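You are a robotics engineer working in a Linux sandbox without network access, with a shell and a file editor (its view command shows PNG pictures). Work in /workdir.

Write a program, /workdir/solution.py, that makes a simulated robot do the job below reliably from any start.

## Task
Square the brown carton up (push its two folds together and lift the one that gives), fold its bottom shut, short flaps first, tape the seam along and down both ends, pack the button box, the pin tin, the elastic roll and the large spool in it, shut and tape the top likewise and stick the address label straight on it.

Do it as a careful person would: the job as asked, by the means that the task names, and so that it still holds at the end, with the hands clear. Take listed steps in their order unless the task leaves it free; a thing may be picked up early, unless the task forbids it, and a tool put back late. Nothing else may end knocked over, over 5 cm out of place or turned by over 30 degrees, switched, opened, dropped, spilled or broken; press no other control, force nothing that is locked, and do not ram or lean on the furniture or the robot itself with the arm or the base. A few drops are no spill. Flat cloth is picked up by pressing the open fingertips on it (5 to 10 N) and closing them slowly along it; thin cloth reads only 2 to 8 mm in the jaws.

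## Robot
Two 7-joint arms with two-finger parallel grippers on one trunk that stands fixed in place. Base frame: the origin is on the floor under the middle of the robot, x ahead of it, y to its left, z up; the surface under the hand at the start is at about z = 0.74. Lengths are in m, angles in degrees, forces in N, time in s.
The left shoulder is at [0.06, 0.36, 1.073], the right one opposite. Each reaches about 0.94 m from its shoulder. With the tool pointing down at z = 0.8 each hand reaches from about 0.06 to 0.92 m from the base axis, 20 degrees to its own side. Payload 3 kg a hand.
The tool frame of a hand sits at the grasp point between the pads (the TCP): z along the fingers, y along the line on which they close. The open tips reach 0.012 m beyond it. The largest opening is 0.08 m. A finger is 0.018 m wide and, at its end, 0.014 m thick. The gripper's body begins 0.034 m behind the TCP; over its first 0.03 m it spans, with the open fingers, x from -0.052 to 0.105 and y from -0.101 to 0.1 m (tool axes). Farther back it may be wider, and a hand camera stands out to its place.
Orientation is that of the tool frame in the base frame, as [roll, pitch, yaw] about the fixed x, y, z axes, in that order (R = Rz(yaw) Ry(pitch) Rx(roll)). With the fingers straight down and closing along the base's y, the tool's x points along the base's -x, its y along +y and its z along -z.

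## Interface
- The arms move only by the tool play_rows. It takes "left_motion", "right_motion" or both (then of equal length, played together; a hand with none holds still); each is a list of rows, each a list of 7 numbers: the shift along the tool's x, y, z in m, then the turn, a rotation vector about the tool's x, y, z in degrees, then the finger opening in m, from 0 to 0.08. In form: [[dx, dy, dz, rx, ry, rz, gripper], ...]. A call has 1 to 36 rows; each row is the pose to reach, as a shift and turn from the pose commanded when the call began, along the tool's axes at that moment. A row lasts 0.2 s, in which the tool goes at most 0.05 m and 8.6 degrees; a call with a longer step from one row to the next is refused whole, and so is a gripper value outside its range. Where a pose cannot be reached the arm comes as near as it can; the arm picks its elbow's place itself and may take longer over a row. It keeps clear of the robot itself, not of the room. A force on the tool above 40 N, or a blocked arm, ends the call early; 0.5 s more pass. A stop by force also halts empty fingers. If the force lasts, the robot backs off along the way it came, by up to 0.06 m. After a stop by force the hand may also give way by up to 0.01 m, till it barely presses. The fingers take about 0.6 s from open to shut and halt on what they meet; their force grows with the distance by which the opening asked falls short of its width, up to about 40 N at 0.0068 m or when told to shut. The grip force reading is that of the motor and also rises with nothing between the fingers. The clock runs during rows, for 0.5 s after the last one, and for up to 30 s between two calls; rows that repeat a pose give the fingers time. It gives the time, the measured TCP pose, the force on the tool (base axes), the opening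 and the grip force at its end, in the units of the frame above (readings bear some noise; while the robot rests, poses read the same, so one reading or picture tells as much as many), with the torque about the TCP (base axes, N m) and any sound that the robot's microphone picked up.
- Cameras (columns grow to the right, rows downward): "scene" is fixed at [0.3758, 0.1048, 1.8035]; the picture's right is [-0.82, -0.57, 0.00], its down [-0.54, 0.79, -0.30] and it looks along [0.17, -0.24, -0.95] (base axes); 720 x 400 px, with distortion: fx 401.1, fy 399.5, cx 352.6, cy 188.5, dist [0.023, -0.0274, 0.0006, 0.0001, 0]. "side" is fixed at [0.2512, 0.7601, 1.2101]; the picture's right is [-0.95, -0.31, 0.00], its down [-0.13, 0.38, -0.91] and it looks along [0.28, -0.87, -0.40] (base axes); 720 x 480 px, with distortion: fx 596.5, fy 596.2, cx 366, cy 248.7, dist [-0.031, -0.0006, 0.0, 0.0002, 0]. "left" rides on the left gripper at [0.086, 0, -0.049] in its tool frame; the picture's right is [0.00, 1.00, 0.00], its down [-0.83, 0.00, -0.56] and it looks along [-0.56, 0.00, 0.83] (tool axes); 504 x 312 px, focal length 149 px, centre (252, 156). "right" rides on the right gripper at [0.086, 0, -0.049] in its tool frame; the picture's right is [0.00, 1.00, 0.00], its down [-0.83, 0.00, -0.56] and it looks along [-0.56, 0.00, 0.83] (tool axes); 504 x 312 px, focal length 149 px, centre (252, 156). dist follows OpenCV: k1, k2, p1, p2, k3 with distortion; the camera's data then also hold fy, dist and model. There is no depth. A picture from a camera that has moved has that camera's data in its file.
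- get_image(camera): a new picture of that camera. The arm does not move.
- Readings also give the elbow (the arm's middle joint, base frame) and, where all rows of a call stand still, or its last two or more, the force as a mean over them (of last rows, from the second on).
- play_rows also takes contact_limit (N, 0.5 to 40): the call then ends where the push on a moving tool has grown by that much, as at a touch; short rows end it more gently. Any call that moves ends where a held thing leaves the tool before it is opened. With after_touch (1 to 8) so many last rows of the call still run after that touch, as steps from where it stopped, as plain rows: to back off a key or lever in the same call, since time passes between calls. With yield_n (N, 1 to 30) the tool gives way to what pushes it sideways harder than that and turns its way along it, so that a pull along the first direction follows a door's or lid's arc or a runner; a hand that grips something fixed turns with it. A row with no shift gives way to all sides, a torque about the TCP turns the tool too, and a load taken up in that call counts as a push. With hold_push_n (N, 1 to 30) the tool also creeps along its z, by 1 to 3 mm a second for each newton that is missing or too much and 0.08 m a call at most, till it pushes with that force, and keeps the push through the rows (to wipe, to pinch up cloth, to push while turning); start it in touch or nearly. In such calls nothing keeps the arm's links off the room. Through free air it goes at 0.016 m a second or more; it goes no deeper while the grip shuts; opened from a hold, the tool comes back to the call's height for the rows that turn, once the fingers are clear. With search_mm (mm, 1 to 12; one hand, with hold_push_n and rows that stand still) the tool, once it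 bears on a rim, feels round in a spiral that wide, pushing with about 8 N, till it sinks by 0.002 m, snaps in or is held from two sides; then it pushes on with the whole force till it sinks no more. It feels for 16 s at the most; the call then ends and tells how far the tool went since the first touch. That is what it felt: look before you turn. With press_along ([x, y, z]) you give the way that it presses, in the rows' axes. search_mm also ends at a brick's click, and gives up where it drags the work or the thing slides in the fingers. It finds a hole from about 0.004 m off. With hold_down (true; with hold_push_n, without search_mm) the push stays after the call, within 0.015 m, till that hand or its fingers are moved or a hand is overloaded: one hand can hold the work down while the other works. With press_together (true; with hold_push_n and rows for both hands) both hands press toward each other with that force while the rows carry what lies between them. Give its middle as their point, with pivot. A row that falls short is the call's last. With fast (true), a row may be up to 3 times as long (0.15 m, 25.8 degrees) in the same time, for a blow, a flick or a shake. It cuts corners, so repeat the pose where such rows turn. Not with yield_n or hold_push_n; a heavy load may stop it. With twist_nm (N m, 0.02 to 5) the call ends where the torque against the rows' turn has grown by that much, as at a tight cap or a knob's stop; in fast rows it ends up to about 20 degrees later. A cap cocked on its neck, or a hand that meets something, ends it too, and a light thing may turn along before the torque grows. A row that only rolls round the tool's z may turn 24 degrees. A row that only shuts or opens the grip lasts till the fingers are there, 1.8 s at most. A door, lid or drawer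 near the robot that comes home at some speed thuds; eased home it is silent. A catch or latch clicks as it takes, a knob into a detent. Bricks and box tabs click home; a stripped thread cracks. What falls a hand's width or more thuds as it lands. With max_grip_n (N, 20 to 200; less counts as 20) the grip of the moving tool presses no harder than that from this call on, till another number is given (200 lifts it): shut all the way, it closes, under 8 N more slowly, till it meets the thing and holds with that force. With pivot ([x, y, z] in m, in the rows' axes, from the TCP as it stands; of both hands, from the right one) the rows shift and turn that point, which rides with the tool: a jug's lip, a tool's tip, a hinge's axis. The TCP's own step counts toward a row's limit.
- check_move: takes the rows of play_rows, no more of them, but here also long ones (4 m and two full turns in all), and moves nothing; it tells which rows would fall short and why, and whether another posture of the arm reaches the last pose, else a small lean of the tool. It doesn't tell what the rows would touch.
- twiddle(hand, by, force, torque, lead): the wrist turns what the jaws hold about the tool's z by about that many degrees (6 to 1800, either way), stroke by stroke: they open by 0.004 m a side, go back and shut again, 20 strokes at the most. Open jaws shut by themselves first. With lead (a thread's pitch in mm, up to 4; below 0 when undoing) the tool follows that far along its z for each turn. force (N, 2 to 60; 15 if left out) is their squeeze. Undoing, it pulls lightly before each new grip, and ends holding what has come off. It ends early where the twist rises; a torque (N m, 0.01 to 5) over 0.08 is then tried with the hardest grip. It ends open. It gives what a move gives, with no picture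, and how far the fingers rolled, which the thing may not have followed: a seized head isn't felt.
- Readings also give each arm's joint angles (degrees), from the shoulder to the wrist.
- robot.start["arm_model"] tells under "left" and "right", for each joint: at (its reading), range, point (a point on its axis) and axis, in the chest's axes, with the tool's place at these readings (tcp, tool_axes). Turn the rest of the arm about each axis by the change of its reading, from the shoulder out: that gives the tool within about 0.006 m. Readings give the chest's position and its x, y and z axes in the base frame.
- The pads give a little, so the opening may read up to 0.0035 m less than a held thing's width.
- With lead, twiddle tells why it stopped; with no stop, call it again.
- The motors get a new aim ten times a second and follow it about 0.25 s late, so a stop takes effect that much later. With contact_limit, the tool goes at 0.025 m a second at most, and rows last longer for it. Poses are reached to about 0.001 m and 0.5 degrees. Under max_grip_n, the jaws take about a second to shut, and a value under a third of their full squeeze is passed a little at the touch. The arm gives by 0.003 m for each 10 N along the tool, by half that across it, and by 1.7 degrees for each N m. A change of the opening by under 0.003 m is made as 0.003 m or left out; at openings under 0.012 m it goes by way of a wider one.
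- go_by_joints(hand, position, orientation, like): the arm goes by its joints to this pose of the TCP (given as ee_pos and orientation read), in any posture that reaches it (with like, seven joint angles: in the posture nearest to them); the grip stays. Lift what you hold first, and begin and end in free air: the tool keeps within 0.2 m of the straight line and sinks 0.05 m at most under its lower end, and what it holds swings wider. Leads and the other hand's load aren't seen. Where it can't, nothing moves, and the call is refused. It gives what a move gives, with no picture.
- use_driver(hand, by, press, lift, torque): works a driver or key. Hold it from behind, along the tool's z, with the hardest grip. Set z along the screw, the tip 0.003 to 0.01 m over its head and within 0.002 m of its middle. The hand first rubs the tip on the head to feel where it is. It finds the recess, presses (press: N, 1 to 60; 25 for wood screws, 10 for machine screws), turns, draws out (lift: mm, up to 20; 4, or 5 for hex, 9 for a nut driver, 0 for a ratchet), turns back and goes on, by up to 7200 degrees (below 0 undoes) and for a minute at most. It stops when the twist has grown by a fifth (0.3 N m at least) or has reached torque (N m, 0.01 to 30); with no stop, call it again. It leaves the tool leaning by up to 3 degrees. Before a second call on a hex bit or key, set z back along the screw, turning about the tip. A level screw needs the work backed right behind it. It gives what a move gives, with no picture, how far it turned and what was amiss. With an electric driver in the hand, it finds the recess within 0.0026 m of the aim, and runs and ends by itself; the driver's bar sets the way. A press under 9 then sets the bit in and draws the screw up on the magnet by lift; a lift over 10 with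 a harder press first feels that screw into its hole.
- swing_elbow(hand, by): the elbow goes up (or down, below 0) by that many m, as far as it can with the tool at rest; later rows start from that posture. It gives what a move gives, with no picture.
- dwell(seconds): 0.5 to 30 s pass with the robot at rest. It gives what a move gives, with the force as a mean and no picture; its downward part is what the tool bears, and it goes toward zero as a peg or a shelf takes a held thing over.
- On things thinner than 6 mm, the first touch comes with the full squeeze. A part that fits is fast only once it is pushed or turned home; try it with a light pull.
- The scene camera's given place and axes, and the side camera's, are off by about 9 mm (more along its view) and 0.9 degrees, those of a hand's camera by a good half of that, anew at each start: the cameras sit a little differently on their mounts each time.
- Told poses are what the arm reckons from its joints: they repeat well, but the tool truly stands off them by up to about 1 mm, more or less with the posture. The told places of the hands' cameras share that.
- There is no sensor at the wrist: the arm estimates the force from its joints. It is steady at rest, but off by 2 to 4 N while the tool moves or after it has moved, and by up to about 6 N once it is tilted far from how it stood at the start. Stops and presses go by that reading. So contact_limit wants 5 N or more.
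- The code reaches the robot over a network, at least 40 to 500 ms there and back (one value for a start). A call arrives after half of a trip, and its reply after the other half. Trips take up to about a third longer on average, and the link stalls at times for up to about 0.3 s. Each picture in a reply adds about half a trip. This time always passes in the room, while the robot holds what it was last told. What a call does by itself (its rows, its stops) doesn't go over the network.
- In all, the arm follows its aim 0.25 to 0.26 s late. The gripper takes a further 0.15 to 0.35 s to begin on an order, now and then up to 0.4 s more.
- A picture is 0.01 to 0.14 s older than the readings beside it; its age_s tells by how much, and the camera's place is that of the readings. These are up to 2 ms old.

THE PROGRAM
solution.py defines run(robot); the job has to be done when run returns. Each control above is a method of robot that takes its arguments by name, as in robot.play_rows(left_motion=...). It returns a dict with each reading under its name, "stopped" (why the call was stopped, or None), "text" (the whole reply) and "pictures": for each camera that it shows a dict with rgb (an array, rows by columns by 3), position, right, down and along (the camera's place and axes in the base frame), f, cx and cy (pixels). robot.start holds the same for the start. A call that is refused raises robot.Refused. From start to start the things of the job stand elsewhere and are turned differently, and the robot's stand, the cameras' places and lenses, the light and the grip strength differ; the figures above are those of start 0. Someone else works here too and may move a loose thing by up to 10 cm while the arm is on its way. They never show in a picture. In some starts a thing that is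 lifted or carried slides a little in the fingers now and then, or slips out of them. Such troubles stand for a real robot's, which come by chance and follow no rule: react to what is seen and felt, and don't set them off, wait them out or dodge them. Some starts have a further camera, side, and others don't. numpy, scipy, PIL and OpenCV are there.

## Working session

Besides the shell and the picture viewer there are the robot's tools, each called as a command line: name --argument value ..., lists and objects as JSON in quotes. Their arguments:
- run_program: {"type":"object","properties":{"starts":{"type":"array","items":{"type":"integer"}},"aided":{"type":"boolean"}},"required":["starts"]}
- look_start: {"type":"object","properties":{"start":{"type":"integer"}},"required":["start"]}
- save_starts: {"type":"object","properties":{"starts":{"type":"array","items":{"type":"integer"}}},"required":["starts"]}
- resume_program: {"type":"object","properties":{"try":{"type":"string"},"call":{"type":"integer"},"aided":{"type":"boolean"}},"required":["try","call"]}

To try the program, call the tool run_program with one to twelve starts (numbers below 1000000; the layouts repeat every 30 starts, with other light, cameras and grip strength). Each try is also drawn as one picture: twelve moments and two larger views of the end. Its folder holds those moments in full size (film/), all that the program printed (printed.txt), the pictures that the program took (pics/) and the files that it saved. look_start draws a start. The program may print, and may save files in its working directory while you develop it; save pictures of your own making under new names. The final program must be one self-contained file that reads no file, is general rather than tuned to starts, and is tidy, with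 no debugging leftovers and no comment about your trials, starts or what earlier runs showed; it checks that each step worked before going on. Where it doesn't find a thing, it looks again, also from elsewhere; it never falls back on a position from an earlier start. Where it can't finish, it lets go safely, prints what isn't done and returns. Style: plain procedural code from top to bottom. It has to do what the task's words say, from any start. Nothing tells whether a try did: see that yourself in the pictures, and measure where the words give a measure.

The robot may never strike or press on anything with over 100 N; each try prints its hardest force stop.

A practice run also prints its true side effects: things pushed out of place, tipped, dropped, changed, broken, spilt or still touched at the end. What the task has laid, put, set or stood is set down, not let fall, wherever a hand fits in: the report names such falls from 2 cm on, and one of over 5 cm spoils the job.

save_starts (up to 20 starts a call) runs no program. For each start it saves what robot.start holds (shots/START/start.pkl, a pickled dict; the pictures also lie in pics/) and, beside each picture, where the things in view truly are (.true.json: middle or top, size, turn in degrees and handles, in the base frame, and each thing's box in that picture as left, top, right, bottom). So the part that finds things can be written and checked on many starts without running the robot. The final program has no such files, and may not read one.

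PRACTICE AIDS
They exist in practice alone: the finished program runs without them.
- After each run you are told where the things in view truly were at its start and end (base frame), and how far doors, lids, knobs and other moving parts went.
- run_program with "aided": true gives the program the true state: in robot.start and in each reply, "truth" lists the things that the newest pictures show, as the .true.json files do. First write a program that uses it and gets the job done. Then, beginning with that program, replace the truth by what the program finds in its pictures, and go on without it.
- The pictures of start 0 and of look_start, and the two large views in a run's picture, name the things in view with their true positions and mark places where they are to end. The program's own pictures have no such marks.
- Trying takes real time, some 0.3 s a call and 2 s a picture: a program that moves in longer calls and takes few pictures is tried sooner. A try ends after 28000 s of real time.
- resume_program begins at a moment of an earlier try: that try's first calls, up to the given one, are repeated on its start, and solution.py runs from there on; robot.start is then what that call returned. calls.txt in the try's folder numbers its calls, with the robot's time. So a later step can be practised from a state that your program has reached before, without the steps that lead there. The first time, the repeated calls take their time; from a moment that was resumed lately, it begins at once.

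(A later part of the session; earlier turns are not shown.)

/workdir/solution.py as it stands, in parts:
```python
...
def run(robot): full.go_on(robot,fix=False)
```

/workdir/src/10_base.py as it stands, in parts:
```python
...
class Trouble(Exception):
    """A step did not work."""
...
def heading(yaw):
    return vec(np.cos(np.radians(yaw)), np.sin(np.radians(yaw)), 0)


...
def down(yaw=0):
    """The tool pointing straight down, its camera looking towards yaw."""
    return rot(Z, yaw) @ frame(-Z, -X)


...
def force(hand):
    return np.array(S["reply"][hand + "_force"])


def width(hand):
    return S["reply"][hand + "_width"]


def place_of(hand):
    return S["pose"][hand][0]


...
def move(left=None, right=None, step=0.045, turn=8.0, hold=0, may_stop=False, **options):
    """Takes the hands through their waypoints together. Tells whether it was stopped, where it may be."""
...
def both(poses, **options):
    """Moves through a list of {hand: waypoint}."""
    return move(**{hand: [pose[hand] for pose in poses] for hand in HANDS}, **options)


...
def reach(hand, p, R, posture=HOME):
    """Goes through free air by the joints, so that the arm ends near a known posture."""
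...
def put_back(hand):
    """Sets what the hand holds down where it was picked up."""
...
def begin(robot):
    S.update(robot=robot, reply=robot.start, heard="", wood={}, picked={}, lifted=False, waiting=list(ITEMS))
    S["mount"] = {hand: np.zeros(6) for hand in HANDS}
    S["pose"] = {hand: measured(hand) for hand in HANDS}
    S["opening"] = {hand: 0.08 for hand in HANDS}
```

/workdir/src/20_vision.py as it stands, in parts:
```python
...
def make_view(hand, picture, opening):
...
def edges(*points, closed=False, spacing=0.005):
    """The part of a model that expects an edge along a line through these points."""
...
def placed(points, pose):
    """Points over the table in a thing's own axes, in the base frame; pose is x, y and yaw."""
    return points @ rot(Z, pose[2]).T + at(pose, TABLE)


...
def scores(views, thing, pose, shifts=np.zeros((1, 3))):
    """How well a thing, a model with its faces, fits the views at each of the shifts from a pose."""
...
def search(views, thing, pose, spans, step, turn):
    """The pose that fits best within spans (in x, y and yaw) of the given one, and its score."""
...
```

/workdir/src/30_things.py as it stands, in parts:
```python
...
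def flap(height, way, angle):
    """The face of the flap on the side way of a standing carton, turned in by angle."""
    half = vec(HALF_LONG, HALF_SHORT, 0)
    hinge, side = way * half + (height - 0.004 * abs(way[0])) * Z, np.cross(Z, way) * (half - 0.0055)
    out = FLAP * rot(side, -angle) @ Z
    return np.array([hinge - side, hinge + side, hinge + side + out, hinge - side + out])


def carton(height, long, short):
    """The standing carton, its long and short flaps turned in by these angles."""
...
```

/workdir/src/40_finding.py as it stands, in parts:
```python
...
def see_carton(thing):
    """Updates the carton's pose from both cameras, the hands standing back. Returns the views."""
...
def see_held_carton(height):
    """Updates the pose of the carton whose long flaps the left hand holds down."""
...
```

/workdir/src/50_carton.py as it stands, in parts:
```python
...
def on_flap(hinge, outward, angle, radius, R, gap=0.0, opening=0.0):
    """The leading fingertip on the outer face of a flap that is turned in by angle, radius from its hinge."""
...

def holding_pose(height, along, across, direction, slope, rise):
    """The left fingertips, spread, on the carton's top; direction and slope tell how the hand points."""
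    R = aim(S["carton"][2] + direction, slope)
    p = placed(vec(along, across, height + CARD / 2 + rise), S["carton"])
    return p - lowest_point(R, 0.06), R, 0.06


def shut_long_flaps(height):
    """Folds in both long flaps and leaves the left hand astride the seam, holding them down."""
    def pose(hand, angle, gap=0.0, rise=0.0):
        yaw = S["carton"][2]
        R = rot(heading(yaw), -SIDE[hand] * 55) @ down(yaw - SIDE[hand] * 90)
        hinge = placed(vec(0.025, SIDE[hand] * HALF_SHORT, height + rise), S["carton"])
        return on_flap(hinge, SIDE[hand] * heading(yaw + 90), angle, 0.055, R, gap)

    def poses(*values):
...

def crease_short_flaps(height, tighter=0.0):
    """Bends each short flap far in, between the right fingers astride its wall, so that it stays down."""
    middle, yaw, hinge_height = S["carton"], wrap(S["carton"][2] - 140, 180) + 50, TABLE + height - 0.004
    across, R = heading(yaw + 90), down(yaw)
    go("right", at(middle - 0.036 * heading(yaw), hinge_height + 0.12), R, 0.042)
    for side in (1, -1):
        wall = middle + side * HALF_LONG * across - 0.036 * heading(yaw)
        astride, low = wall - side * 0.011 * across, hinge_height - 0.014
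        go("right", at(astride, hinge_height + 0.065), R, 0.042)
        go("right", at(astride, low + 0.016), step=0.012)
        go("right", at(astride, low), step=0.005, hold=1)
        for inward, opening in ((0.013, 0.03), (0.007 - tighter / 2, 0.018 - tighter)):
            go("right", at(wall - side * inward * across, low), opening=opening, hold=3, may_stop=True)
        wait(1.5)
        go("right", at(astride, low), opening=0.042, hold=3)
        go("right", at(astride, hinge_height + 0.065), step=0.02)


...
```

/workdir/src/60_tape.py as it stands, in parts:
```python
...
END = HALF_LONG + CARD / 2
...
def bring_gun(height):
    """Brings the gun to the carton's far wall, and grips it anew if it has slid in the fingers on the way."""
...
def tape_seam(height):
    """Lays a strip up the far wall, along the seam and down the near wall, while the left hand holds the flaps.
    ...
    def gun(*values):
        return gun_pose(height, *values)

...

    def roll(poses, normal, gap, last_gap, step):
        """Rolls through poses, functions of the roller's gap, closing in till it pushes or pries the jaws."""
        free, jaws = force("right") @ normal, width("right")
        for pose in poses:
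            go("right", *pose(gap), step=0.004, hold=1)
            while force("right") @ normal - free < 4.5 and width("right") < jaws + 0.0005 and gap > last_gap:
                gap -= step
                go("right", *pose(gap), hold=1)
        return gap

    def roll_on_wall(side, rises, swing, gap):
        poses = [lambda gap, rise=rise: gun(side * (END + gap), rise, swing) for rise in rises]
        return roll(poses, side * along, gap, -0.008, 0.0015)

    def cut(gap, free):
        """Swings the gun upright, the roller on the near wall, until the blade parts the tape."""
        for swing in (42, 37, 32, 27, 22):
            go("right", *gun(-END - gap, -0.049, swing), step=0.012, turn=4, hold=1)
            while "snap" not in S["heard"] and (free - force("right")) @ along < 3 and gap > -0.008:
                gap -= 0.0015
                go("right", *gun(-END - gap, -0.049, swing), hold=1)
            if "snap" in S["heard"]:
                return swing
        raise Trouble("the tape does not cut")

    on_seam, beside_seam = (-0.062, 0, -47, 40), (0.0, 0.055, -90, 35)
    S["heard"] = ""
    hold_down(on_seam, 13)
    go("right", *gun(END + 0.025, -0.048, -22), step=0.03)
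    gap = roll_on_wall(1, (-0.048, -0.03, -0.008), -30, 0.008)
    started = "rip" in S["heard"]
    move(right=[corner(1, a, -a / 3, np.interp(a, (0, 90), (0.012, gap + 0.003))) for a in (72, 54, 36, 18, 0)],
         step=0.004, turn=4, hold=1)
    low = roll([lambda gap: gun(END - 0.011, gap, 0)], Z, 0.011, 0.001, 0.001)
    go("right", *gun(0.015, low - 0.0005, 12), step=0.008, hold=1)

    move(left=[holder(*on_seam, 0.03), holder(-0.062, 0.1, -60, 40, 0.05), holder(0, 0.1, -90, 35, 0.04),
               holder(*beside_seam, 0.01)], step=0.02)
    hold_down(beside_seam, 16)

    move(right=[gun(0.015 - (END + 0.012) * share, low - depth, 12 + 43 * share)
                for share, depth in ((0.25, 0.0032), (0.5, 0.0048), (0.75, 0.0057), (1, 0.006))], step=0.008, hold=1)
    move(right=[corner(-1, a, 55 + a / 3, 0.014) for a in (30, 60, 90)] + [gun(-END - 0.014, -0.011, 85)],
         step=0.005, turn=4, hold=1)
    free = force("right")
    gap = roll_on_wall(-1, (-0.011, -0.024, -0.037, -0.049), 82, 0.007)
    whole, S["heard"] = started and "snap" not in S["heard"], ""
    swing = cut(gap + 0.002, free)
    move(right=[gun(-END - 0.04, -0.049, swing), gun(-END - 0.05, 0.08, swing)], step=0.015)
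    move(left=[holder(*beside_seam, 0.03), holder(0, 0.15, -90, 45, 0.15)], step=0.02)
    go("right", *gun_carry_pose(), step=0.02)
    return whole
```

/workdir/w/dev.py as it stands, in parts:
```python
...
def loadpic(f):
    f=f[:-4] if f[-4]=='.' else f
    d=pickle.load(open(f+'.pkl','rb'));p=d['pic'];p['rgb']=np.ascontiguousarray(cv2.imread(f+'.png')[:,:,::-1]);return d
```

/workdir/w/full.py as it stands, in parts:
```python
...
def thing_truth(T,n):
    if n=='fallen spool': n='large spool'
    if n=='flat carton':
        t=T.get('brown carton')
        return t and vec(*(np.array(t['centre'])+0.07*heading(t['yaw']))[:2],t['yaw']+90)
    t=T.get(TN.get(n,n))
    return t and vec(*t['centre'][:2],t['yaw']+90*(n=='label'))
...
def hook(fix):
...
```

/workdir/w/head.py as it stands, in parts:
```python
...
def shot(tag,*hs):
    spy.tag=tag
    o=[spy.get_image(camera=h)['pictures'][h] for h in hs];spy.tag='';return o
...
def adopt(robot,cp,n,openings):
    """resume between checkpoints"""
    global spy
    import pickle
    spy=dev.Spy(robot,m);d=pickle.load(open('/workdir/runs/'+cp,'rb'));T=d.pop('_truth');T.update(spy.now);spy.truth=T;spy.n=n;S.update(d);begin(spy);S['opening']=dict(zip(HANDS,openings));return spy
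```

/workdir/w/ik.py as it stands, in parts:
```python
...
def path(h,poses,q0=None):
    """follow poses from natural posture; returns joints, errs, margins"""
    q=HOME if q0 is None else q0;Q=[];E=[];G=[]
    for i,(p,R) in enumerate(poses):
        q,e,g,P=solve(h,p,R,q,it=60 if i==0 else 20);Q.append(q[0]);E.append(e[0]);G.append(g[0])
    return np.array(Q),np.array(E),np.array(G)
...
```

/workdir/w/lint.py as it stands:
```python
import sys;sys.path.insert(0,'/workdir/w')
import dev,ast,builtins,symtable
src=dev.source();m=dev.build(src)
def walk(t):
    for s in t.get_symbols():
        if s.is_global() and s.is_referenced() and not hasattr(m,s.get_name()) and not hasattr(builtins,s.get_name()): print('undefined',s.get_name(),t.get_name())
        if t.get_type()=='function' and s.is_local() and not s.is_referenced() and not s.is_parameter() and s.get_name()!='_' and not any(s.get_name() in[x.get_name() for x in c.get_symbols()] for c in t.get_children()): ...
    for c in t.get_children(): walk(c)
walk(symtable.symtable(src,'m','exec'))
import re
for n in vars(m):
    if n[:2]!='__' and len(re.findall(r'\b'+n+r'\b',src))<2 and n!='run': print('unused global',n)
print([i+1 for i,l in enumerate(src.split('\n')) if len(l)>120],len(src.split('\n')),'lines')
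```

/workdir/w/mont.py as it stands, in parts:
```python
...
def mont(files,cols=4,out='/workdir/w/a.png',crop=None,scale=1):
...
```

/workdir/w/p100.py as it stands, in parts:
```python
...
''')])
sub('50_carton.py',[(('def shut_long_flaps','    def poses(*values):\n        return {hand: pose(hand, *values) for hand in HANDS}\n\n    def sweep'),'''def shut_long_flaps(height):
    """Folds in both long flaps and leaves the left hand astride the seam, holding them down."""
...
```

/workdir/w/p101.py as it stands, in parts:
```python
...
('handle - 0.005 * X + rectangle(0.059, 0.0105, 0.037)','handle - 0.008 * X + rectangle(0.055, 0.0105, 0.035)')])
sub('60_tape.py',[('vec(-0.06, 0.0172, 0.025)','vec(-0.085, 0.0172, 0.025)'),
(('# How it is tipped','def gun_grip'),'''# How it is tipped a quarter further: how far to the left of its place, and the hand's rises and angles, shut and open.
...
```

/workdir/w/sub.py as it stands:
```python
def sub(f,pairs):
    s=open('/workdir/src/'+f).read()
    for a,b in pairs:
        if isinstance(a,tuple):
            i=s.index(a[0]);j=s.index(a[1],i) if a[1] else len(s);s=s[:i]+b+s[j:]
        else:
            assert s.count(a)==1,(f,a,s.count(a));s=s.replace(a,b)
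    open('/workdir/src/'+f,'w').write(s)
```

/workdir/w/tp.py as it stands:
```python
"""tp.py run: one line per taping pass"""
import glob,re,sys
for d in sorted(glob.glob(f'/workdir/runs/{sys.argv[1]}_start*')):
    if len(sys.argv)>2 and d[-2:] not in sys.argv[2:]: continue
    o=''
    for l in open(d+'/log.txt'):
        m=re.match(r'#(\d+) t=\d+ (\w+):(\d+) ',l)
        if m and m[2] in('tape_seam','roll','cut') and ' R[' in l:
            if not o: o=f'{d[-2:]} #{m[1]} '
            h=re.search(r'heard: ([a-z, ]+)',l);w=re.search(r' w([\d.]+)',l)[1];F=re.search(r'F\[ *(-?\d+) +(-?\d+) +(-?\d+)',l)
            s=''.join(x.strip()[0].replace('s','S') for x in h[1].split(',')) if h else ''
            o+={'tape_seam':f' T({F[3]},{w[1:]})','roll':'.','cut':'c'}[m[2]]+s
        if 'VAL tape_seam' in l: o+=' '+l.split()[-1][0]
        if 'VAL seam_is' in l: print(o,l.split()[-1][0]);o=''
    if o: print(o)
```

```bash
cd /workdir; python - <<'E'
import re,numpy as np
for s,a,b in (('102_start71',145,154),('102_start71',533,541),('102_start48',128,137),('102_start61',128,137)):
    print(s)
    for l in open(f'/workdir/runs/{s}/log.txt'):
        m=re.match(r'#(\d+) t=\d+ (\w+):(\d+) R\[ *(\S+) +(\S+) +([^\]]+)\] F\[([^\]]+)\] w(\S+)',l)
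        if m and a<=int(m[1])<=b:
            g=re.search(r'gun\[([^\]]+)\]/(-?\d+)/(-?\d+)',l);h=re.search(r'heard: ([a-z, ]+)',l)
            c=re.search(r' C\[([^\]]+)\] (\S+)',l)
            print(' ',m[1],m[4],m[6],'F',m[7],'w',m[8],g[1] if g else '',c[1][:5],c[2],h[1] if h else '')
E
grep -n "tape gun" src/30_things.py | head; sed -n '/^def gun/,/^def [a-f,h-z]/p' src/30_things.py | head -50
```

```text
102_start71
  145 0.804 1.017 F -2 -2 -9 w 21.9/19 0.807,-0.188,0.977 0.574 -176/90 
  146 0.809 1.002 F  1 -3 -7 w 21.9/20 0.807,-0.189,0.963 0.574 -176/90 
  147 0.808 1.002 F  1 -2 -6 w 22.1/19  0.574 -176/90 rip 
  148 0.806 1.002 F  1 -2 -6 w 22.3/19  0.574 -176/90 
  149 0.805 1.002 F  1 -2 -7 w 22.4/19  0.574 -176/90 
  150 0.804 1.02  F  2 -2 -9 w 22.4/20 0.803,-0.188,0.98 0.574 -176/90 
  151 0.804 1.042 F  2 -3 -8 w 22.4/20 0.804,-0.188,1.002 0.574 -176/90 
  152 0.713 1.103 F  1 -2 -9 w 21.9/19 0.73,-0.193,1.067 0.574 -176/90 snap, rip 
  153 0.704 1.103 F  1 -2 -4 w 21.9/19 0.721,-0.193,1.067 0.574 -176/90 
  154 0.59 1.106 F  1 -3 -6 w 21.9/20 0.614,-0.2,1.074 0.574 -176/90 rip, rip, rip 
102_start71
  533 0.802 0.952 F -1 -4 -8 w 21.9/20 0.806,-0.192,0.912 0.576 2/90 
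  534 0.806 0.936 F  2 -2 -8 w 22.1/20 0.805,-0.192,0.897 0.576 2/90 
  535 0.805 0.936 F  3 -2 -9 w 22.3/19  0.576 2/90 rip 
  536 0.804 0.936 F  2 -3 -9 w 22.3/19  0.576 2/90 
  537 0.802 0.936 F  3 -2 -8 w 22.8/19  0.576 2/90 
  538 0.802 0.955 F  2 -2 -10 w 22.8/19 0.801,-0.193,0.915 0.576 2/90 
  539 0.802 0.976 F  2 -1 -9 w 22.8/19 0.802,-0.192,0.936 0.576 2/90 
  540 0.71 1.037 F  0 -2 -8 w 21.9/20 0.727,-0.195,1.001 0.576 2/90 
  541 0.702 1.036 F  0 -1 -9 w 21.9/20 0.719,-0.195,1.0 0.576 2/90 
102_start48
  128 0.826 1.018 F  0 2 -2 w 22.0/21 0.829,-0.211,0.98 0.605 178/90 
  129 0.831 1.003 F  1 2 -1 w 22.0/21 0.829,-0.212,0.964 0.605 178/90 
  130 0.829 1.004 F  3 1 -2 w 22.2/20 0.827,-0.211,0.964 0.605 178/90 rip 
  131 0.828 1.003 F  3 1 -3 w 22.2/20  0.605 178/90 
  132 0.827 1.003 F  4 1 -2 w 22.4/21 0.825,-0.211,0.963 0.605 178/90 
  133 0.825 1.003 F  4 1 -2 w 22.6/20  0.605 178/90 
  134 0.825 1.02  F  3 0 -3 w 22.8/21 0.824,-0.211,0.981 0.605 178/90 
  135 0.825 1.043 F  4 1 -3 w 22.8/21 0.824,-0.212,1.004 0.605 178/90 
  136 0.735 1.104 F  0 2 -2 w 22.0/21 0.752,-0.208,1.068 0.605 178/90 
  137 0.727 1.103 F  0 1 -1 w 22.0/20 0.744,-0.208,1.067 0.605 178/90 
102_start61
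  128 0.843 1.019 F  1 0 -4 w 21.8/40 0.846,-0.227,0.981 0.63, 174/90 
  129 0.847 1.005 F  5 0 -4 w 21.8/40 0.846,-0.228,0.967 0.63, 174/90 rip 
  130 0.847 1.004 F  6 0 -3 w 21.8/40  0.63, 174/90 
  131 0.846 1.021 F  5 1 -6 w 21.8/40 0.845,-0.228,0.983 0.629 174/90 rip 
  132 0.844 1.023 F  6 1 -3 w 21.8/39 0.843,-0.228,0.984 0.628 174/90 
  133 0.844 1.044 F  5 1 -5 w 21.8/39 0.843,-0.228,1.006 0.628 174/90 rip 
  134 0.843 1.044 F  6 1 -5 w 21.8/40  0.627 174/90 
  135 0.751 1.105 F  4 1 -4 w 21.8/40 0.768,-0.22,1.071 0.629 174/90 rip 
  136 0.743 1.104 F  2 0 -4 w 21.8/40 0.76,-0.218,1.07 0.629 174/90 
  137 0.743 1.103 F  2 0 -3 w 21.8/40  0.629 174/90 
156:          "tape gun": tape_gun(),
def gun_on_edge(side, pitch, height):
    """The gun standing on an edge, its plate on the left (side is 1) or on the right, its front raised by pitch."""
    def stood(points):
        return (points - 0.029 * Z) @ (rot(Y, -pitch) @ rot(X, 90 * side)).T + height * Z

    def arc(z, spread):
        return stood(HUB + [at(0.054 * heading(side * (90 - pitch) + a), z) for a in np.linspace(-spread, spread, 9)])

    def handle(xs, zs):
        return stood(corners(xs, (-0.0172 + side * 0.006,), zs))

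    roll = np.vstack([arc(z, 55) for z in (0.016, 0.03, 0.044)])
    model = np.vstack([edges(*arc(0.054, 70)), edges(*handle((-0.025, -0.15), (0.013, 0.045))[[0, 2, 3, 1]]),
                       patch(handle(np.linspace(-0.14, -0.04, 6), (0.022, 0.036)), "red", 25),
                       patch(handle((-0.14, -0.1, -0.06), (-0.012, 0.07)), "red", -10),
                       patch(roll, "amber", 25), patch(roll, "red", -10),
                       patch(stood(corners((0.11, 0.135), (-0.05,), (0.02, 0.035, 0.048))), "amber", 20),
                       patch(stood(HUB + circle(0.022, 0.056, 8)), "red", 15),
                       patch(stood(HUB + circle(0.012, 0, 8)), "amber", -15)])
    return model, [stood(HUB + rectangle(0.042, 0.042, z)) for z in (0.004, 0.052)]


def gun_upside_down():
    handle, hub = vec(-0.087, 0.0172, 0), HUB * (1, -1, 0)
    plate = np.array([[-0.038, 0.034, 0.057], [-0.038, -0.021, 0.057], [0.064, -0.024, 0.058], [0.125, 0.04, 0.058]])
    return np.vstack([edges(*plate), edges(*(hub + circle(0.054, 0.054))[15:23]),
                      edges(*(handle - 0.008 * X + rectangle(0.055, 0.0105, 0.035))[[0, 3, 2, 1]], spacing=0.008),
                      patch(0.025 * X + grid(0.04, 0.014, 0.058), "grey", 25),
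                      patch(hub + circle(0.045, 0.054)[16:23], "amber", 20),
                      patch(handle - 0.008 * X + grid(0.045, 0.005, 0.037), "red", 25),
                      patch(handle + corners((-0.05, -0.02, 0.01), (-0.035, 0.035), (0.025,)), "red", -10)]), []


def label_on_feeder():
```

```bash
cd /workdir; cat > /tmp/fw.py <<'E'
import glob,re,sys
rows=[]
for r in sys.argv[1:]:
  for d in sorted(glob.glob(f'/workdir/runs/{r}_start*')):
    st=0
    for l in open(d+'/log.txt'):
        m=re.match(r'#(\d+) t=\d+ (\w+):(\d+) R\[ *(\S+) +(\S+) +([^\]]+)\] F\[ *(-?\d+) +(-?\d+) +(-?\d+)\] w([\d.]+)/(\d+)',l)
        if 'VAL tape_seam' in l: st=0
        if not m: continue
        if m[2]=='tape_seam' and st==0: st=1;o='';f0=int(m[7]);w0=float(m[10]);g=int(m[11]);z=None;n=m[1];continue
        if st==1:
            if m[2]=='roll':
                if z and float(m[6])-z>0.008: o+='|'
                z=float(m[6]);h=re.search(r'heard: ([a-z, ]+)',l)
                o+=f' {int(m[7])-f0}/{(float(m[10])-w0)*10:.0f}'+(''.join(x.strip()[0].replace('s','S') for x in h[1].split(',')) if h else '')
            else: st=2;rows.append((g,f'{d[-11:].replace("_start",".")}#{n} g{g}'+o))
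for g,o in sorted(rows):
    if g<=26: print(o)
E
python /tmp/fw.py 096 097 098 099 102
```

```text
102.71#145 g19 3/0 3/2r 3/4 3/5| 4/5| 4/5
102.71#209 g19 2/0 3/2 2/4r 1/5| 1/5| 1/5
102.71#598 g19 2/0r 4/0 4/2 3/4 3/5| 2/7| 2/7
102.71#665 g19 3/0 4/0 4/4r 3/5| 4/5| 4/5
102.71#278 g20 -1/0r 1/0 1/4 2/4 3/7| 1/7| 1/7
102.71#533 g20 3/2 4/4r 3/4 4/9| 3/9| 3/9
097.52#165 g21 2/0 4/0r 5/0| 3/1 4/2r| 3/2r 4/4 3/5 3/7
099.48#129 g21 4/0r 5/0| 3/0 3/2r 4/4 4/6| 4/6
099.52#373 g21 1/0r 4/0 5/0| 3/0 5/0r| 4/1 5/1r
099.52#438 g21 0/0 1/0 3/0 4/0r 4/1 4/2 5/5| 3/5 4/5r| 6/7r
099.57#129 g21 4/0r 5/0| 4/0 5/0r| 4/3 5/3r
099.57#393 g21 2/0 4/0 5/0r| 2/0 5/0r| 2/3 3/3r 4/3 4/7
102.48#128 g21 1/0 3/2r 3/2 4/4 4/6| 3/8| 4/8
102.48#194 g21 2/0 3/0 5/0| 5/0| 4/0 6/0r
102.48#442 g21 2/0 2/2 3/2 4/4 3/6| 3/6| 2/8
102.48#517 g21 2/0 3/2r 4/10Sr| 2/10SrSr| 1/10
102.48#584 g21 -1/0 -1/0 -1/0 0/0 2/0 4/0r 4/2 3/10SrSr| -1/10Sr| 1/8
099.52#128 g22 3/0 3/0r 4/1 5/2| 4/2 5/4r| 4/5 5/5r
099.52#505 g22 -1/0 -2/0 0/0 1/0r 3/0 4/1 4/2 5/5Sr 5/7| 5/7Sr| 6/7r
102.52#142 g22 1/0 2/0 3/0r 4/0 3/2 5/5| 2/5 4/5r 4/8r| 2/8rr
102.52#388 g22 2/0 4/0 5/0r| 4/0 5/0r 5/1| 3/2r 5/4 5/5
102.66#128 g23 1/3 3/3r 4/3 5/3 6/6| 5/6r| 5/6r
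099.75#398 g24 4/0 6/0r| 5/0r| 5/0 7/0r
099.56#183 g25 4/2r| 5/2| 2/2 6/2r
099.56#464 g25 2/2 3/2 6/2r| 4/2 6/2r| 5/4r 6/4
099.75#129 g25 2/0 1/0 4/0r 5/0| 4/3r 6/3| 4/3r 5/3
099.70#379 g26 6/0r| 4/0r 7/0| 6/2r
```

```bash
cd /workdir; sed -n '/^def flap(/,/^def tube/p' src/30_things.py; sed -n '/^def scores/,/^def search/p' src/20_vision.py; cat w/head.py | head -80; ls runs/102_start48 runs/102_start48/pics | head -30
```

```text
def flap(height, way, angle):
    """The face of the flap on the side way of a standing carton, turned in by angle."""
    half = vec(HALF_LONG, HALF_SHORT, 0)
    hinge, side = way * half + (height - 0.004 * abs(way[0])) * Z, np.cross(Z, way) * (half - 0.0055)
    out = FLAP * rot(side, -angle) @ Z
    return np.array([hinge - side, hinge + side, hinge + side + out, hinge - side + out])


def carton(height, long, short):
    """The standing carton, its long and short flaps turned in by these angles."""
    half = HALF_LONG + CARD / 2, HALF_SHORT + CARD / 2
    low, high = rectangle(*half, 0), rectangle(*half, height - 0.004)
    walls = sides(low, high)
    flaps = [flap(height, side * way, angle) for way, angle in ((Y, long), (X, short)) for side in (1, -1)]
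    parts = [edges(*low, closed=True), patch(rim(half[0] + 0.008, half[1] + 0.008, 0, 7), "card", -60),
             patch(np.vstack([on_face(wall) for wall in walls]), "card", 80)]
    parts += [edges(a, b) for a, b in zip(low, high)]
    if long == 90:
        top = height + CARD / 2
        parts += [edges(*rectangle(HALF_LONG - 0.0055, HALF_SHORT, top), closed=True),
                  edges((0.02 - HALF_LONG, 0, top), (HALF_LONG - 0.01, 0, top)),
                  patch(grid(HALF_LONG - 0.008, HALF_SHORT - 0.008, top), "card", 40)]
    return np.vstack(parts), walls + flaps


def tube(angle):
def scores(views, thing, pose, shifts=np.zeros((1, 3))):
    """How well a thing, a model with its faces, fits the views at each of the shifts from a pose."""
    total, weight = 0, 0.05 * (1 + len(views)) * abs(thing[0][:, 7]).sum()
    for view in views:
        rows, _ = in_sight(view, thing[0], pose, thing[1])
        if len(rows):
            values, seen = on_maps(view, rows, project(view, rows[:, :3] + shifts[:, None]))
            total, weight = total + values @ rows[:, 7], weight + seen @ abs(rows[:, 7])
    return total / weight + np.zeros(len(shifts))


def search(views, thing, pose, spans, step, turn):
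import sys;sys.path.insert(0,'/workdir/w')
import dev,aid
m=dev.build();globals().update({k:v for k,v in m.__dict__.items() if k[:2]!='__'})
def setup(robot,cp=None):
    global spy
    spy=dev.Spy(robot,m)
    if cp: dev.restore(spy,'/workdir/runs/'+cp)
    else: begin(spy)
    return spy
def shot(tag,*hs):
    spy.tag=tag
    o=[spy.get_image(camera=h)['pictures'][h] for h in hs];spy.tag='';return o
def W(): 
    w=[t['now'] for n,t in spy.now.items() if n.endswith('wall') and 'now' in t];return min(min(x,180-x) for x in w) if w else None
def adopt(robot,cp,n,openings):
    """resume between checkpoints"""
    global spy
    import pickle
    spy=dev.Spy(robot,m);d=pickle.load(open('/workdir/runs/'+cp,'rb'));T=d.pop('_truth');T.update(spy.now);spy.truth=T;spy.n=n;S.update(d);begin(spy);S['opening']=dict(zip(HANDS,openings));return spy
runs/102_start48:
calls.txt
cp_1.pkl
cp_10.pkl
cp_11.pkl
cp_2.pkl
cp_3.pkl
cp_4.pkl
cp_5.pkl
cp_6.pkl
cp_7.pkl
cp_8.pkl
cp_9.pkl
film
film.png
log.txt
p002_l_look_from.pkl
p002_l_look_from.png
p003_r_look_from.pkl
p003_r_look_from.png
p005_l_look_from.pkl
p005_l_look_from.png
p006_r_look_from.pkl
p006_r_look_from.png
p008_l_look_from.pkl
p008_l_look_from.png
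p009_r_look_from.pkl
p009_r_look_from.png
p011_l_look_from.pkl
p011_l_look_from.png
```

```bash
cd /workdir; cat w/edge.py | head -30; cat w/mont.py | head -20; ls runs/102_start48 | grep see_held; ls runs/102_start59 | grep see_held
```

```text
import sys;sys.path.insert(0,'/workdir/w')
import dev,glob,cv2,numpy as np
from mont import mont
m=dev.build()
def views(files):
    V=[]
    for f in files:
        d=dev.loadpic(f);m.S.update(d['state']);V.append(m.make_view(d['hand'],d['pic'],d['width']))
    t=d['truth']['red tape gun'];return V,m.vec(*t['centre'][:2],t['yaw'])
def draw(v,thing,pose,k=4,half=70):
    c=m.project(v,m.placed(m.vec(0,0,0.04)[None],pose))[0];x,y=[int(np.clip(a-half,0,n-2*half)) for a,n in zip(c,(504,312))]
    im=cv2.resize(v['rgb'][y:y+2*half,x:x+2*half,::-1].astype(np.uint8),None,fx=k,fy=k,interpolation=cv2.INTER_CUBIC)
    rows,_=m.in_sight(v,thing[0],pose,thing[1])
    for r,p in zip(rows,m.project(v,rows[:,:3])):
        cv2.circle(im,tuple(int(a) for a in (p-(x,y)+.5)*k),2,(0,255,0) if r[6]<0 else (255,255,0) if r[7]>0 else (255,0,255),-1)
    return im
CASES={'gun, plate on the left':sorted(glob.glob('/workdir/runs/088_start46/p14*look_around.png')),'gun, plate on the right':sorted(glob.glob('/workdir/runs/096_start52/p1[23]*look_around.png'))}
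if __name__=='__main__':
    ims=[]
    for name,files in CASES.items():
        V,pose=views(files)
        ims+=[draw(v,m.THINGS[name],pose) for v in V]
        for n in (2,3):
          for form in m.GUN:
            p,s=m.find(V[:n],m.THINGS[form],m.vec(m.S['edge']+.2,m.S['tape gun'][1],m.S['tape gun'][2]),(.25,.3,180));print(name,n,form,round(s,2),np.round(p-pose,3))
    mont(ims,3)
import sys,cv2,numpy as np
def mont(files,cols=4,out='/workdir/w/a.png',crop=None,scale=1):
    ims=[]
    for f in files:
        im=cv2.imread(f) if isinstance(f,str) else f
        if crop: im=im[crop[0]:crop[1],crop[2]:crop[3]]
        im=cv2.resize(im,None,fx=scale,fy=scale).copy()
        if isinstance(f,str): cv2.putText(im,f.split('start')[-1][:14],(2,12),0,0.45,(0,255,0),1)
        ims.append(im)
    while len(ims)%cols: ims.append(np.zeros_like(ims[0]))
    cv2.imwrite(out,np.vstack([np.hstack(ims[i:i+cols]) for i in range(0,len(ims),cols)]))
p112_l_see_held_carton.pkl
p112_l_see_held_carton.png
p113_r_see_held_carton.pkl
p113_r_see_held_carton.png
p178_l_see_held_carton.pkl
p178_l_see_held_carton.png
p179_r_see_held_carton.pkl
p179_r_see_held_carton.png
p424_l_see_held_carton.pkl
p424_l_see_held_carton.png
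p425_r_see_held_carton.pkl
p425_r_see_held_carton.png
p500_l_see_held_carton.pkl
p500_l_see_held_carton.png
p501_r_see_held_carton.pkl
p501_r_see_held_carton.png
p567_l_see_held_carton.pkl
p567_l_see_held_carton.png
p568_r_see_held_carton.pkl
p568_r_see_held_carton.png
p112_l_see_held_carton.pkl
p112_l_see_held_carton.png
p113_r_see_held_carton.pkl
p113_r_see_held_carton.png
p351_l_see_held_carton.pkl
p351_l_see_held_carton.png
p352_r_see_held_carton.pkl
p352_r_see_held_carton.png
p421_l_see_held_carton.pkl
p421_l_see_held_carton.png
p422_r_see_held_carton.pkl
p422_r_see_held_carton.png
```

```bash
cd /workdir; cat > w/held.py <<'E'
from edge import *
import re,os
def load(f):
    d=dev.loadpic(f);m.S.update(d['state']);return m.make_view(d['hand'],d['pic'],d['width']),d
if __name__=='__main__':
  for fl in sorted(glob.glob('/workdir/runs/102_start*/p*_l_see_held_carton.png'))+sorted(glob.glob('/workdir/runs/099_start*/p*_l_see_held_carton.png')):
    n=int(re.search(r'p(\d+)_l',fl)[1]);fr=fl.replace('p%03d_l'%n,'p%03d_r'%(n+1))
    (a,d),(b,_)=load(fl),load(fr)
    h=m.UPRIGHT if d['truth']['brown carton']['centre'][2]<0.82 else m.BOTTOM_UP
    V=[a,b];pose,s=m.fit(V,m.carton(h,90,90),m.S['carton'],0.014,7);m.S['carton']=pose
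    faces=m.carton(h,90,90)[1];way=-m.Y
    others=[f for f in faces if not np.allclose(f[0],m.flap(h,way,0)[0])]
    r=[m.scores(V,(m.edges(*f[[1,2,3,0]]),others+[f]),pose)[0] for f in (m.flap(h,way,x) for x in range(0,92,2))]
    print(fl[14:29].replace('_start','.'),n,'top' if h<.15 else 'bot','s%.2f'%s,'best',2*np.argmax(r),'up %.2f'%max(r[:30]),'down %.2f'%max(r[40:]))
  mont(['/workdir/runs/102_start48/p424_l_see_held_carton.png','/workdir/runs/102_start48/p425_r_see_held_carton.png','/workdir/runs/102_start48/p501_r_see_held_carton.png'],3)
E
cd w; python held.py 2>&1 | awk '{printf "%s%s", $0, (NR%2?" | ":"\n")}'
```

```text
102.48/p11 112 bot s0.48 best 90 up 0.30 down 0.40 | 102.48/p17 178 bot s0.44 best 52 up 0.35 down 0.23
102.48/p42 424 top s0.42 best 30 up 0.47 down 0.18 | 102.48/p50 500 top s0.44 best 88 up 0.15 down 0.32
102.48/p56 567 top s0.40 best 70 up 0.26 down 0.22 | 102.52/p12 126 bot s0.48 best 86 up 0.23 down 0.39
102.52/p37 371 top s0.44 best 88 up 0.15 down 0.44 | 102.59/p11 112 bot s0.44 best 88 up 0.28 down 0.39
102.59/p35 351 top s0.36 best 30 up 0.37 down 0.21 | 102.59/p42 421 top s0.38 best 88 up 0.21 down 0.30
102.61/p11 111 bot s0.46 best 2 up 0.33 down 0.28 | 102.61/p37 377 top s0.41 best 88 up 0.17 down 0.20
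102.63/p11 112 bot s0.42 best 86 up 0.25 down 0.33 | 102.63/p37 378 top s0.40 best 86 up 0.16 down 0.40
102.64/p11 113 bot s0.42 best 86 up 0.28 down 0.37 | 102.64/p38 388 top s0.42 best 90 up 0.19 down 0.35
102.66/p11 112 bot s0.46 best 88 up 0.27 down 0.39 | 102.71/p11 111 bot s0.42 best 10 up 0.29 down 0.27
102.71/p19 193 bot s0.40 best 50 up 0.31 down 0.23 | 102.71/p26 261 bot s0.40 best 50 up 0.29 down 0.21
102.71/p51 516 top s0.38 best 86 up 0.16 down 0.39 | 102.71/p58 581 top s0.37 best 74 up 0.26 down 0.25
102.71/p64 648 top s0.37 best 74 up 0.25 down 0.28 | 102.72/p11 112 bot s0.46 best 54 up 0.27 down 0.26
102.72/p38 382 top s0.41 best 88 up 0.15 down 0.25 | 102.77/p12 129 bot s0.42 best 86 up 0.28 down 0.28
102.77/p38 387 top s0.43 best 88 up 0.13 down 0.39 | 099.48/p11 113 bot s0.47 best 88 up 0.31 down 0.41
099.50/p11 111 bot s0.44 best 86 up 0.25 down 0.49 | 099.50/p36 363 top s0.41 best 86 up 0.17 down 0.39
099.52/p11 111 bot s0.44 best 90 up 0.24 down 0.41 | 099.52/p35 356 top s0.45 best 88 up 0.15 down 0.43
099.52/p42 421 top s0.39 best 76 up 0.22 down 0.28 | 099.52/p48 488 top s0.39 best 74 up 0.23 down 0.26
099.56/p11 112 bot s0.41 best 86 up 0.26 down 0.36 | 099.56/p16 167 bot s0.40 best 82 up 0.27 down 0.40
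099.56/p44 447 top s0.41 best 90 up 0.13 down 0.26 | 099.57/p11 113 bot s0.40 best 88 up 0.28 down 0.35
099.57/p37 376 top s0.38 best 34 up 0.22 down 0.20 | 099.68/p11 112 bot s0.41 best 90 up 0.20 down 0.35
099.68/p35 356 top s0.41 best 88 up 0.17 down 0.25 | 099.70/p11 112 bot s0.44 best 88 up 0.26 down 0.34
099.70/p36 362 top s0.39 best 88 up 0.14 down 0.28 | 099.72/p11 112 bot s0.47 best 54 up 0.30 down 0.27
099.74/p11 110 bot s0.47 best 86 up 0.24 down 0.40 | 099.74/p36 368 top s0.45 best 88 up 0.13 down 0.40
099.75/p11 112 bot s0.41 best 88 up 0.27 down 0.35 | 099.75/p38 381 top s0.42 best 90 up 0.21 down 0.45
```

View /workdir/w/a.png

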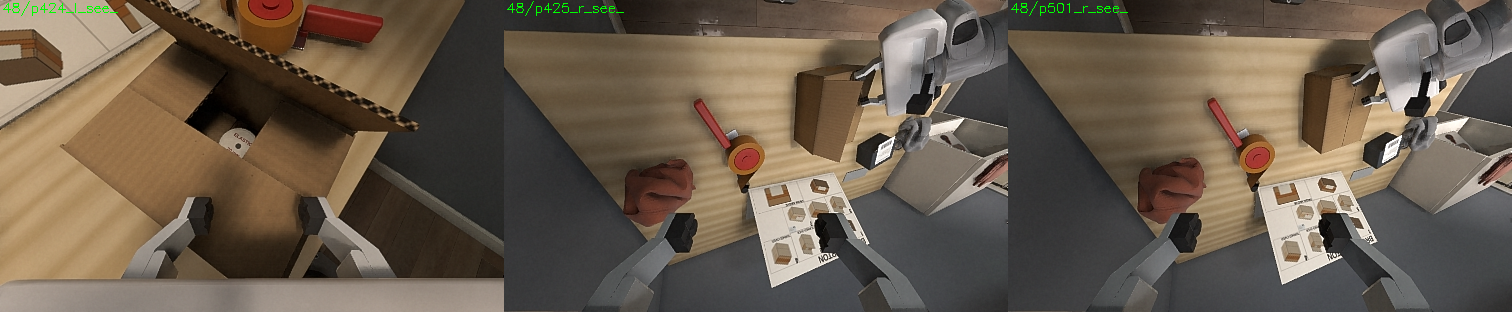

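```bash
cd /workdir; cp -r src old/src_102; cat > /tmp/e.py <<'E'
import sys;sys.path.insert(0,'/workdir/w')
from sub import sub
sub('50_carton.py',[(('def shut_long_flaps(height):','def crease_short_flaps'),'''def on_long_flap(hand, height, angle, gap=0.0, rise=0.0):
    yaw = S["carton"][2]
    R = rot(heading(yaw), -SIDE[hand] * 55) @ down(yaw - SIDE[hand] * 90)
    hinge = placed(vec(0.025, SIDE[hand] * HALF_SHORT, height + rise), S["carton"])
    return on_flap(hinge, SIDE[hand] * heading(yaw + 90), angle, 0.055, R, gap)


def fold_long_flaps(height):
    """Folds in both long flaps together and keeps a hand on each."""
    def poses(*values):
        return {hand: on_long_flap(hand, height, *values) for hand in HANDS}

    for tighter in (0.002, 0.004, None):
        both([poses(0, 0.05, 0.09), poses(0, 0.03)])
        if not both([poses(a) for a in np.linspace(0, 96, 16)], step=0.007, hold=10, may_stop=True):
            return
        if tighter is None:
            raise Trouble("the long flaps jam")
        # A short flap that stands up a little wedges the long ones.
        both([poses(0, 0.03, 0.01), poses(0, 0.05, 0.09)], step=0.02)
        see_carton(carton(height, 0, 85))
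        crease_short_flaps(height, tighter)
        see_carton(carton(height, 0, 85))


def shut_long_flaps(height):
    """Folds in both long flaps and leaves the left hand astride the seam, holding them down.

    A finger that slid on a flap would drag the carton, so one finger stays put while the other reaches over the seam.
    """
    def astride(rise):
        return holding_pose(height, *ON_SEAM, rise)

    def spread(opening):
        p, R, wide = astride(0.002)
        tilted = R @ rot(Z, -6)
        return p - (wide / 2 + 0.007) * R[:, 1] + (opening / 2 + 0.007) * tilted[:, 1], tilted, opening

    def sweep(angle, gap=0.0, rise=0.0):
        hinge = placed(vec(-0.042, HALF_SHORT, height + rise), S["carton"])
        return on_flap(hinge, heading(S["carton"][2] + 90), angle, 0.051, spread(0)[1], gap)

    for _ in range(3):
        fold_long_flaps(height)
        move(left=[on_long_flap("left", height, a) for a in (80, 60, 40, 20)]
             + [on_long_flap("left", height, 0, 0.05, 0.1)], step=0.02)
        reach("left", *sweep(0, 0.04, 0.1)[:2], (41, 34, -2, 111, 126, 19, -2))
        move(left=[sweep(10, 0.02, 0.02), sweep(20, 0.005)])
        move(left=[sweep(a) for a in range(25, 90, 8)] + [spread(0.0)]
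             + [spread(opening) for opening in np.linspace(0.012, 0.06, 13)] + [astride(0.002), astride(-0.01)],
             step=0.007, hold=1)
        move(right=[on_long_flap("right", height, 90, 0.02), on_long_flap("right", height, 0, 0.05, 0.1)], step=0.02)
        see_held_carton(height)
        if np.linalg.norm(astride(-0.01)[0] - place_of("left")) < 0.02:
            return
        see_carton(carton(height, 25, 85))
    raise Trouble("the left fingers do not come to lie on both long flaps")


'''),
('def holding_pose(height,','''# Where the left hand holds the long flaps down: along and across the seam, and how it points.
ON_SEAM, BESIDE_SEAM = (-0.062, 0, -47, 40), (0.0, 0.055, -90, 35)


def holding_pose(height,''')])
sub('60_tape.py',[(('    def roll(poses, normal','    def cut('),'''    def roll(poses, normal, gap, last_gap, step):
        """Rolls through poses, functions of the roller's gap, closing in till it pushes or pries the jaws."""
        free, jaws = force("right") @ normal, width("right")
        for pose in poses:
            go("right", *pose(gap), step=0.004, hold=1)
            while force("right") @ normal - free < 4.5 and width("right") < jaws + 0.0005 and gap > last_gap:
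                gap -= step
                go("right", *pose(gap), hold=1)
        return gap

    def climb_far_wall():
        """Here the roller's push pries the jaws and is hardly felt, so it closes in till the tape is heard to run.

        Returns the roller's last gap, and whether the tape took hold at the lowest height.
        """
        def push():
            return (force("right") - free) @ along

        free, gap, rises, counts = force("right"), 0.008, (-0.048, -0.03, -0.008), [0]
        go("right", *gun(END + gap, rises[0], -30), step=0.004, hold=1)
        for rise, above in zip(rises, rises[1:] + (None,)):
            while S["heard"].count("rip") == counts[-1] and push() < 8 and gap > -0.012:
                gap -= 0.0015
                go("right", *gun(END + gap, rise, -30), hold=1)
            counts.append(S["heard"].count("rip"))
            if above:
                firmer = 0.001 * (push() < 5.5)
                gap -= 2 * firmer
                move(right=[gun(END + gap + firmer, rise, -30), gun(END + gap, above, -30)], step=0.004, hold=1)
        return gap, counts[1] > 0

'''),
('''    on_seam, beside_seam = (-0.062, 0, -47, 40), (0.0, 0.055, -90, 35)
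''',''),
('''    gap = roll_on_wall(1, (-0.048, -0.03, -0.008), -30, 0.008)
    started = "rip" in S["heard"]
''','''    gap, started = climb_far_wall()
'''),
('''    gap = roll_on_wall(-1, (-0.011, -0.024, -0.037, -0.049), 82, 0.007)
''','''    gap = roll([lambda gap, rise=rise: gun(-END - gap, rise, 82) for rise in (-0.011, -0.024, -0.037, -0.049)],
               -along, 0.007, -0.008, 0.0015)
''')])
import re
s=open('/workdir/src/60_tape.py').read()
s=s.replace('on_seam','ON_SEAM').replace('beside_seam','BESIDE_SEAM')
open('/workdir/src/60_tape.py','w').write(s)
E
python /tmp/e.py; python w/lint.py | tail -5; sed -i "s/('tape_seam','roll','cut')/('tape_seam','roll','cut','climb_far_wall')/; s/'roll':'.',/'roll':'.','climb_far_wall':',',/" w/tp.py; grep -n "swing_round\|shut_long\|FIT carton" runs/102_start71/log.txt | sed -n 1,40p | cut -c1-110 | sed -n '8,22p'; head -5 runs/102_start71/calls.txt; sed -n '/^def restore/,/^def /p' w/dev.py
```

```text
unused below item_grip
unused yaws item_grip
unused floor colours_in_carton
unused far take_label
[] 1820 lines
92:#94 t=208 swing_round:1177 R[ 0.57 -0.128 0.969] F[ 1 0 -2] w3.2/19 j[ 25 9 -1 123 0 48 18] e1.37  C[0.573,
93:#95 t=210 swing_round:1178 R[ 0.57 -0.128 0.968] F[ 1 0 -2] w40.1 j[ 25 9 -1 123 0 48 18] e1.37  C[0.573,-0
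94:#96 t=212 swing_round:1179 R[ 0.57 -0.128 1.029] F[ 2 2 -5] w40.1 j[ 25 4 0 119 0 56 18] e1.38  C[0.573,-0.
98:   FIT carton spot_carton [ 0.577 -0.2    3.623] s=0.55 err=-3.2,-1.5,-2.4° C[0.573,-0.127,0.861] -174/90 B
99:#102 t=223 shut_long_flaps:1128 L[ 0.594 -0.081 0.974] F[ 2 -1 -1] w0.0/15 j[ 29 24 5 110 82 40 -118] e1.33
100:#103 t=230 shut_long_flaps:1129 L[ 0.599 -0.174 0.928] F[2 0 7] w0.0/15 j[ 34 38 8 95 83 32 -116] e1.27 R[
101:#104 t=234 shut_long_flaps:1138 L[ 0.592 -0.06 1.075] F[1 0 0] w0.0/15 j[ 27 13 5 112 72 44 -106] e1.36  C
103:#106 t=239 shut_long_flaps:1140 L[ 0.505 -0.105 0.973] F[ 3 1 -2] w59.7 j[ 74 22 -24 110 149 -1 43] e1.34 
104:#107 t=246 shut_long_flaps:1141 L[ 0.513 -0.203 0.928] F[ 2 -2 19] w59.7 j[ 78 40 -23 91 140 -4 61] e1.27 
105:#108 t=249 shut_long_flaps:1144 R[ 0.61 -0.337 1.075] F[ 0 -1 -3] w0.0/15 j[ 9 10 -25 112 55 87 -128] e1.3
108:   FIT carton see_held_carton [ 0.576 -0.202  3.711] s=0.42 err=-2.7,-0.2,-0.3° C[0.574,-0.13,0.861] -176/
182:   FIT carton spot_carton [ 0.579 -0.201  3.533] s=0.50 err=-0.7,-1.2,-0.5° C[0.575,-0.128,0.861] -176/90 
184:#184 t=422 shut_long_flaps:1128 L[ 0.596 -0.082 0.973] F[3 1 0] w0.0/15 j[ 28 24 7 109 81 39 -117] e1.33 R
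185:#185 t=430 shut_long_flaps:1129 L[ 0.602 -0.174 0.928] F[ 3 -1 11] w0.0/16 j[ 34 38 8 94 82 33 -115] e1.27
186:#186 t=434 shut_long_flaps:1138 L[ 0.595 -0.061 1.074] F[ 3 0 -1] w0.0/15 j[ 27 14 4 111 72 44 -105] e1.36
1 1.7 s play_rows
2 2.0 s get_image
3 2.6 s get_image
4 4.8 s play_rows
5 5.1 s get_image
def restore(spy,path):
    d=pickle.load(open(path,'rb'));T=d.pop('_truth');T.update(spy.now);spy.truth=T;spy.n=d.pop('_n');spy.m.S.update(d);spy.m.S['robot']=spy
    if 'left_ee_pos' in spy.start:
        e=max(np.linalg.norm(np.array(spy.start[h+'_ee_pos'])-d['reply'][h+'_ee_pos']) for h in('left','right'))
        if e>0.003: raise SystemExit(f'checkpoint mismatch {e}')
def loadpic(f):
```

```bash
cd /workdir; python - <<'E'
s=open('w/head.py').read()
s=s.replace("spy.n=n;S.update(d);begin(spy);","spy.n=n;begin(spy);S.update({k:v for k,v in d.items() if k not in('pose','reply','opening','_n')});")
open('w/head.py','w').write(s)
E
sed -n 98,103p runs/102_start71/calls.txt; cat > solution.py <<'E'
import sys;sys.path.insert(0,'/workdir/w')
import full,head
from head import *
def run(robot):
    spy=head.adopt(robot,'102_start71/cp_4.pkl',101,(0.08,0.08));full.hook(False)
    try:
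        m.shut_long_flaps(m.BOTTOM_UP)
        m.bring_gun(m.BOTTOM_UP);m.tape_seam(m.BOTTOM_UP)
        go("right", vec(0.8,-0.3,1.0), rot(Y,60)@down(0), may_stop=True) if 0 else None
        m.put_back("right")
        go("right",vec(0.8,-0.3,0.98),rot(Y,25)@down(150),may_stop=True);shot('far','right')
    except m.Trouble as e: print('TROUBLE',e);shot('t',*HANDS)
E
```

```text
98 215.7 s go_by_joints
99 217.2 s go_by_joints
100 217.6 s get_image
101 218.1 s get_image
102 222.7 s play_rows
103 230.5 s play_rows
```

resume_program --try "102_start71" --call 101 --aided true

```text
start 71: the program ran to its end; ended at 379 s after 64 calls; force stops 0; side effects: none; picture: runs/103_start71/film.png
truly, at the start (base frame, m): brown carton middle [0.635, -0.106, 0.742], turned -103.0 degrees; button box middle [0.505, 0.208, 0.76], turned -94.0 degrees; brown carton inside top [0.591, -0.096, 0.813], turned -103.0 degrees; pin tin middle [0.493, 0.105, 0.758], turned -102.0 degrees; elastic roll middle [0.593, 0.198, 0.76], turned -97.0 degrees; large spool middle [0.581, 0.094, 0.776], turned -97.0 degrees; address label middle [0.727, 0.123, 0.815], turned -62.0 degrees; notions board middle [0.543, 0.151, 0.744], turned -97.0 degrees; brown carton back wall middle [0.602, -0.242, 0.751], turned to 178.0 degrees (shut 90.0, open 0.0); brown carton back top flap middle [0.686, -0.263, 0.751], turned to 0.0 degrees (shut 90.0, open 0.0); red tape gun middle [0.609, -0.446, 0.769], turned 18.0 degrees; brown carton back bottom flap middle [0.518, -0.222, 0.751], turned to 0.0 degrees (shut 90.0, open 0.0); grey cardigan middle [0.745, 0.359, 0.768], its own corners (two of the hem, then the upper outer ends) [[0.753, 0.433, 0.743], [0.815,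 0.28, 0.743], [0.744, 0.304, 0.745], [0.688, 0.361, 0.742]], the middle of its top edge [0.803, 0.386, 0.742], 16% lying open; label feeder middle [0.75, 0.136, 0.777], turned -62.0 degrees; brown carton front top flap middle [0.719, -0.127, 0.742], turned to 0.0 degrees (shut 90.0, open 0.0); brown carton left wall middle [0.642, -0.077, 0.748], turned to 2.0 degrees (shut 90.0, open 0.0)
truly, at the end (base frame, m): brown carton middle [0.573, -0.131, 0.861], turned -176.0 degrees; button box middle [0.505, 0.208, 0.76], turned -94.0 degrees; brown carton inside top [0.578, -0.203, 0.906], turned -176.0 degrees; pin tin middle [0.493, 0.105, 0.758], turned -102.0 degrees; elastic roll middle [0.593, 0.198, 0.76], turned -97.0 degrees; large spool middle [0.581, 0.095, 0.776], turned -96.0 degrees; address label middle [0.727, 0.123, 0.815], turned -62.0 degrees; brown carton left bottom flap middle [0.643, -0.198, 0.908], turned to 90.0 degrees (shut 90.0, open 0.0); brown carton left wall middle [0.679, -0.196, 0.861], turned to 89.5 degrees (shut 90.0, open 0.0); brown carton front bottom flap middle [0.575, -0.167, 0.912], turned to 90.3 degrees (shut 90.0, open 0.0); brown carton back bottom flap middle [0.579, -0.239, 0.912], turned to 90.1 degrees (shut 90.0, open 0.0); carton leaflet middle [0.953, -0.293, 0.873], turned -103.0 degrees; brown carton back wall middle [0.582, -0.275, 0.861], turned to 90.5 degrees (shut 90.0, open 0.0); brown carton right bottom flap middle [0.511, -0.208, 0.908], turned to 90.0 degrees (shut 90.0, open 0.0); brown carton left top flap middle [0.679, -0.196, 0.779], turned to 0.0 degrees (shut 90.0, open 0.0); red tape gun middle [0.612, -0.451, 0.769], turned 19.0 degrees
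truly, parts that move: brown carton back wall turns from 90 (shut) to 0 (open) degrees: 178 at the start, 45 to 178 on the way, 90.5 at the end; brown carton back top flap turns from 90 (shut) to 0 (open) degrees: 0 at the start, -0.7 to 3.3 on the way, 1.1 at the end; brown carton back bottom flap turns from 90 (shut) to 0 (open) degrees: 0 at the start, 0 to 90.4 on the way, 90.1 at the end; brown carton front top flap turns from 90 (shut) to 0 (open) degrees: 0 at the start, -1 to 1.7 on the way, 0.6 at the end; brown carton left wall turns from 90 (shut) to 0 (open) degrees: 2 at the start, 2 to 135 on the way, 89.5 at the end; brown carton left bottom flap turns from 90 (shut) to 0 (open) degrees: 0 at the start, 0 to 145.5 on the way, 90 at the end; brown carton front bottom flap turns from 90 (shut) to 0 (open) degrees: 0 at the start, -0.1 to 90.3 on the way, 90.3 at the end; brown carton left top flap turns from 90 (shut) to 0 (open) degrees: 0 at the start, 0 to 0 on the way, 0 at the end
```

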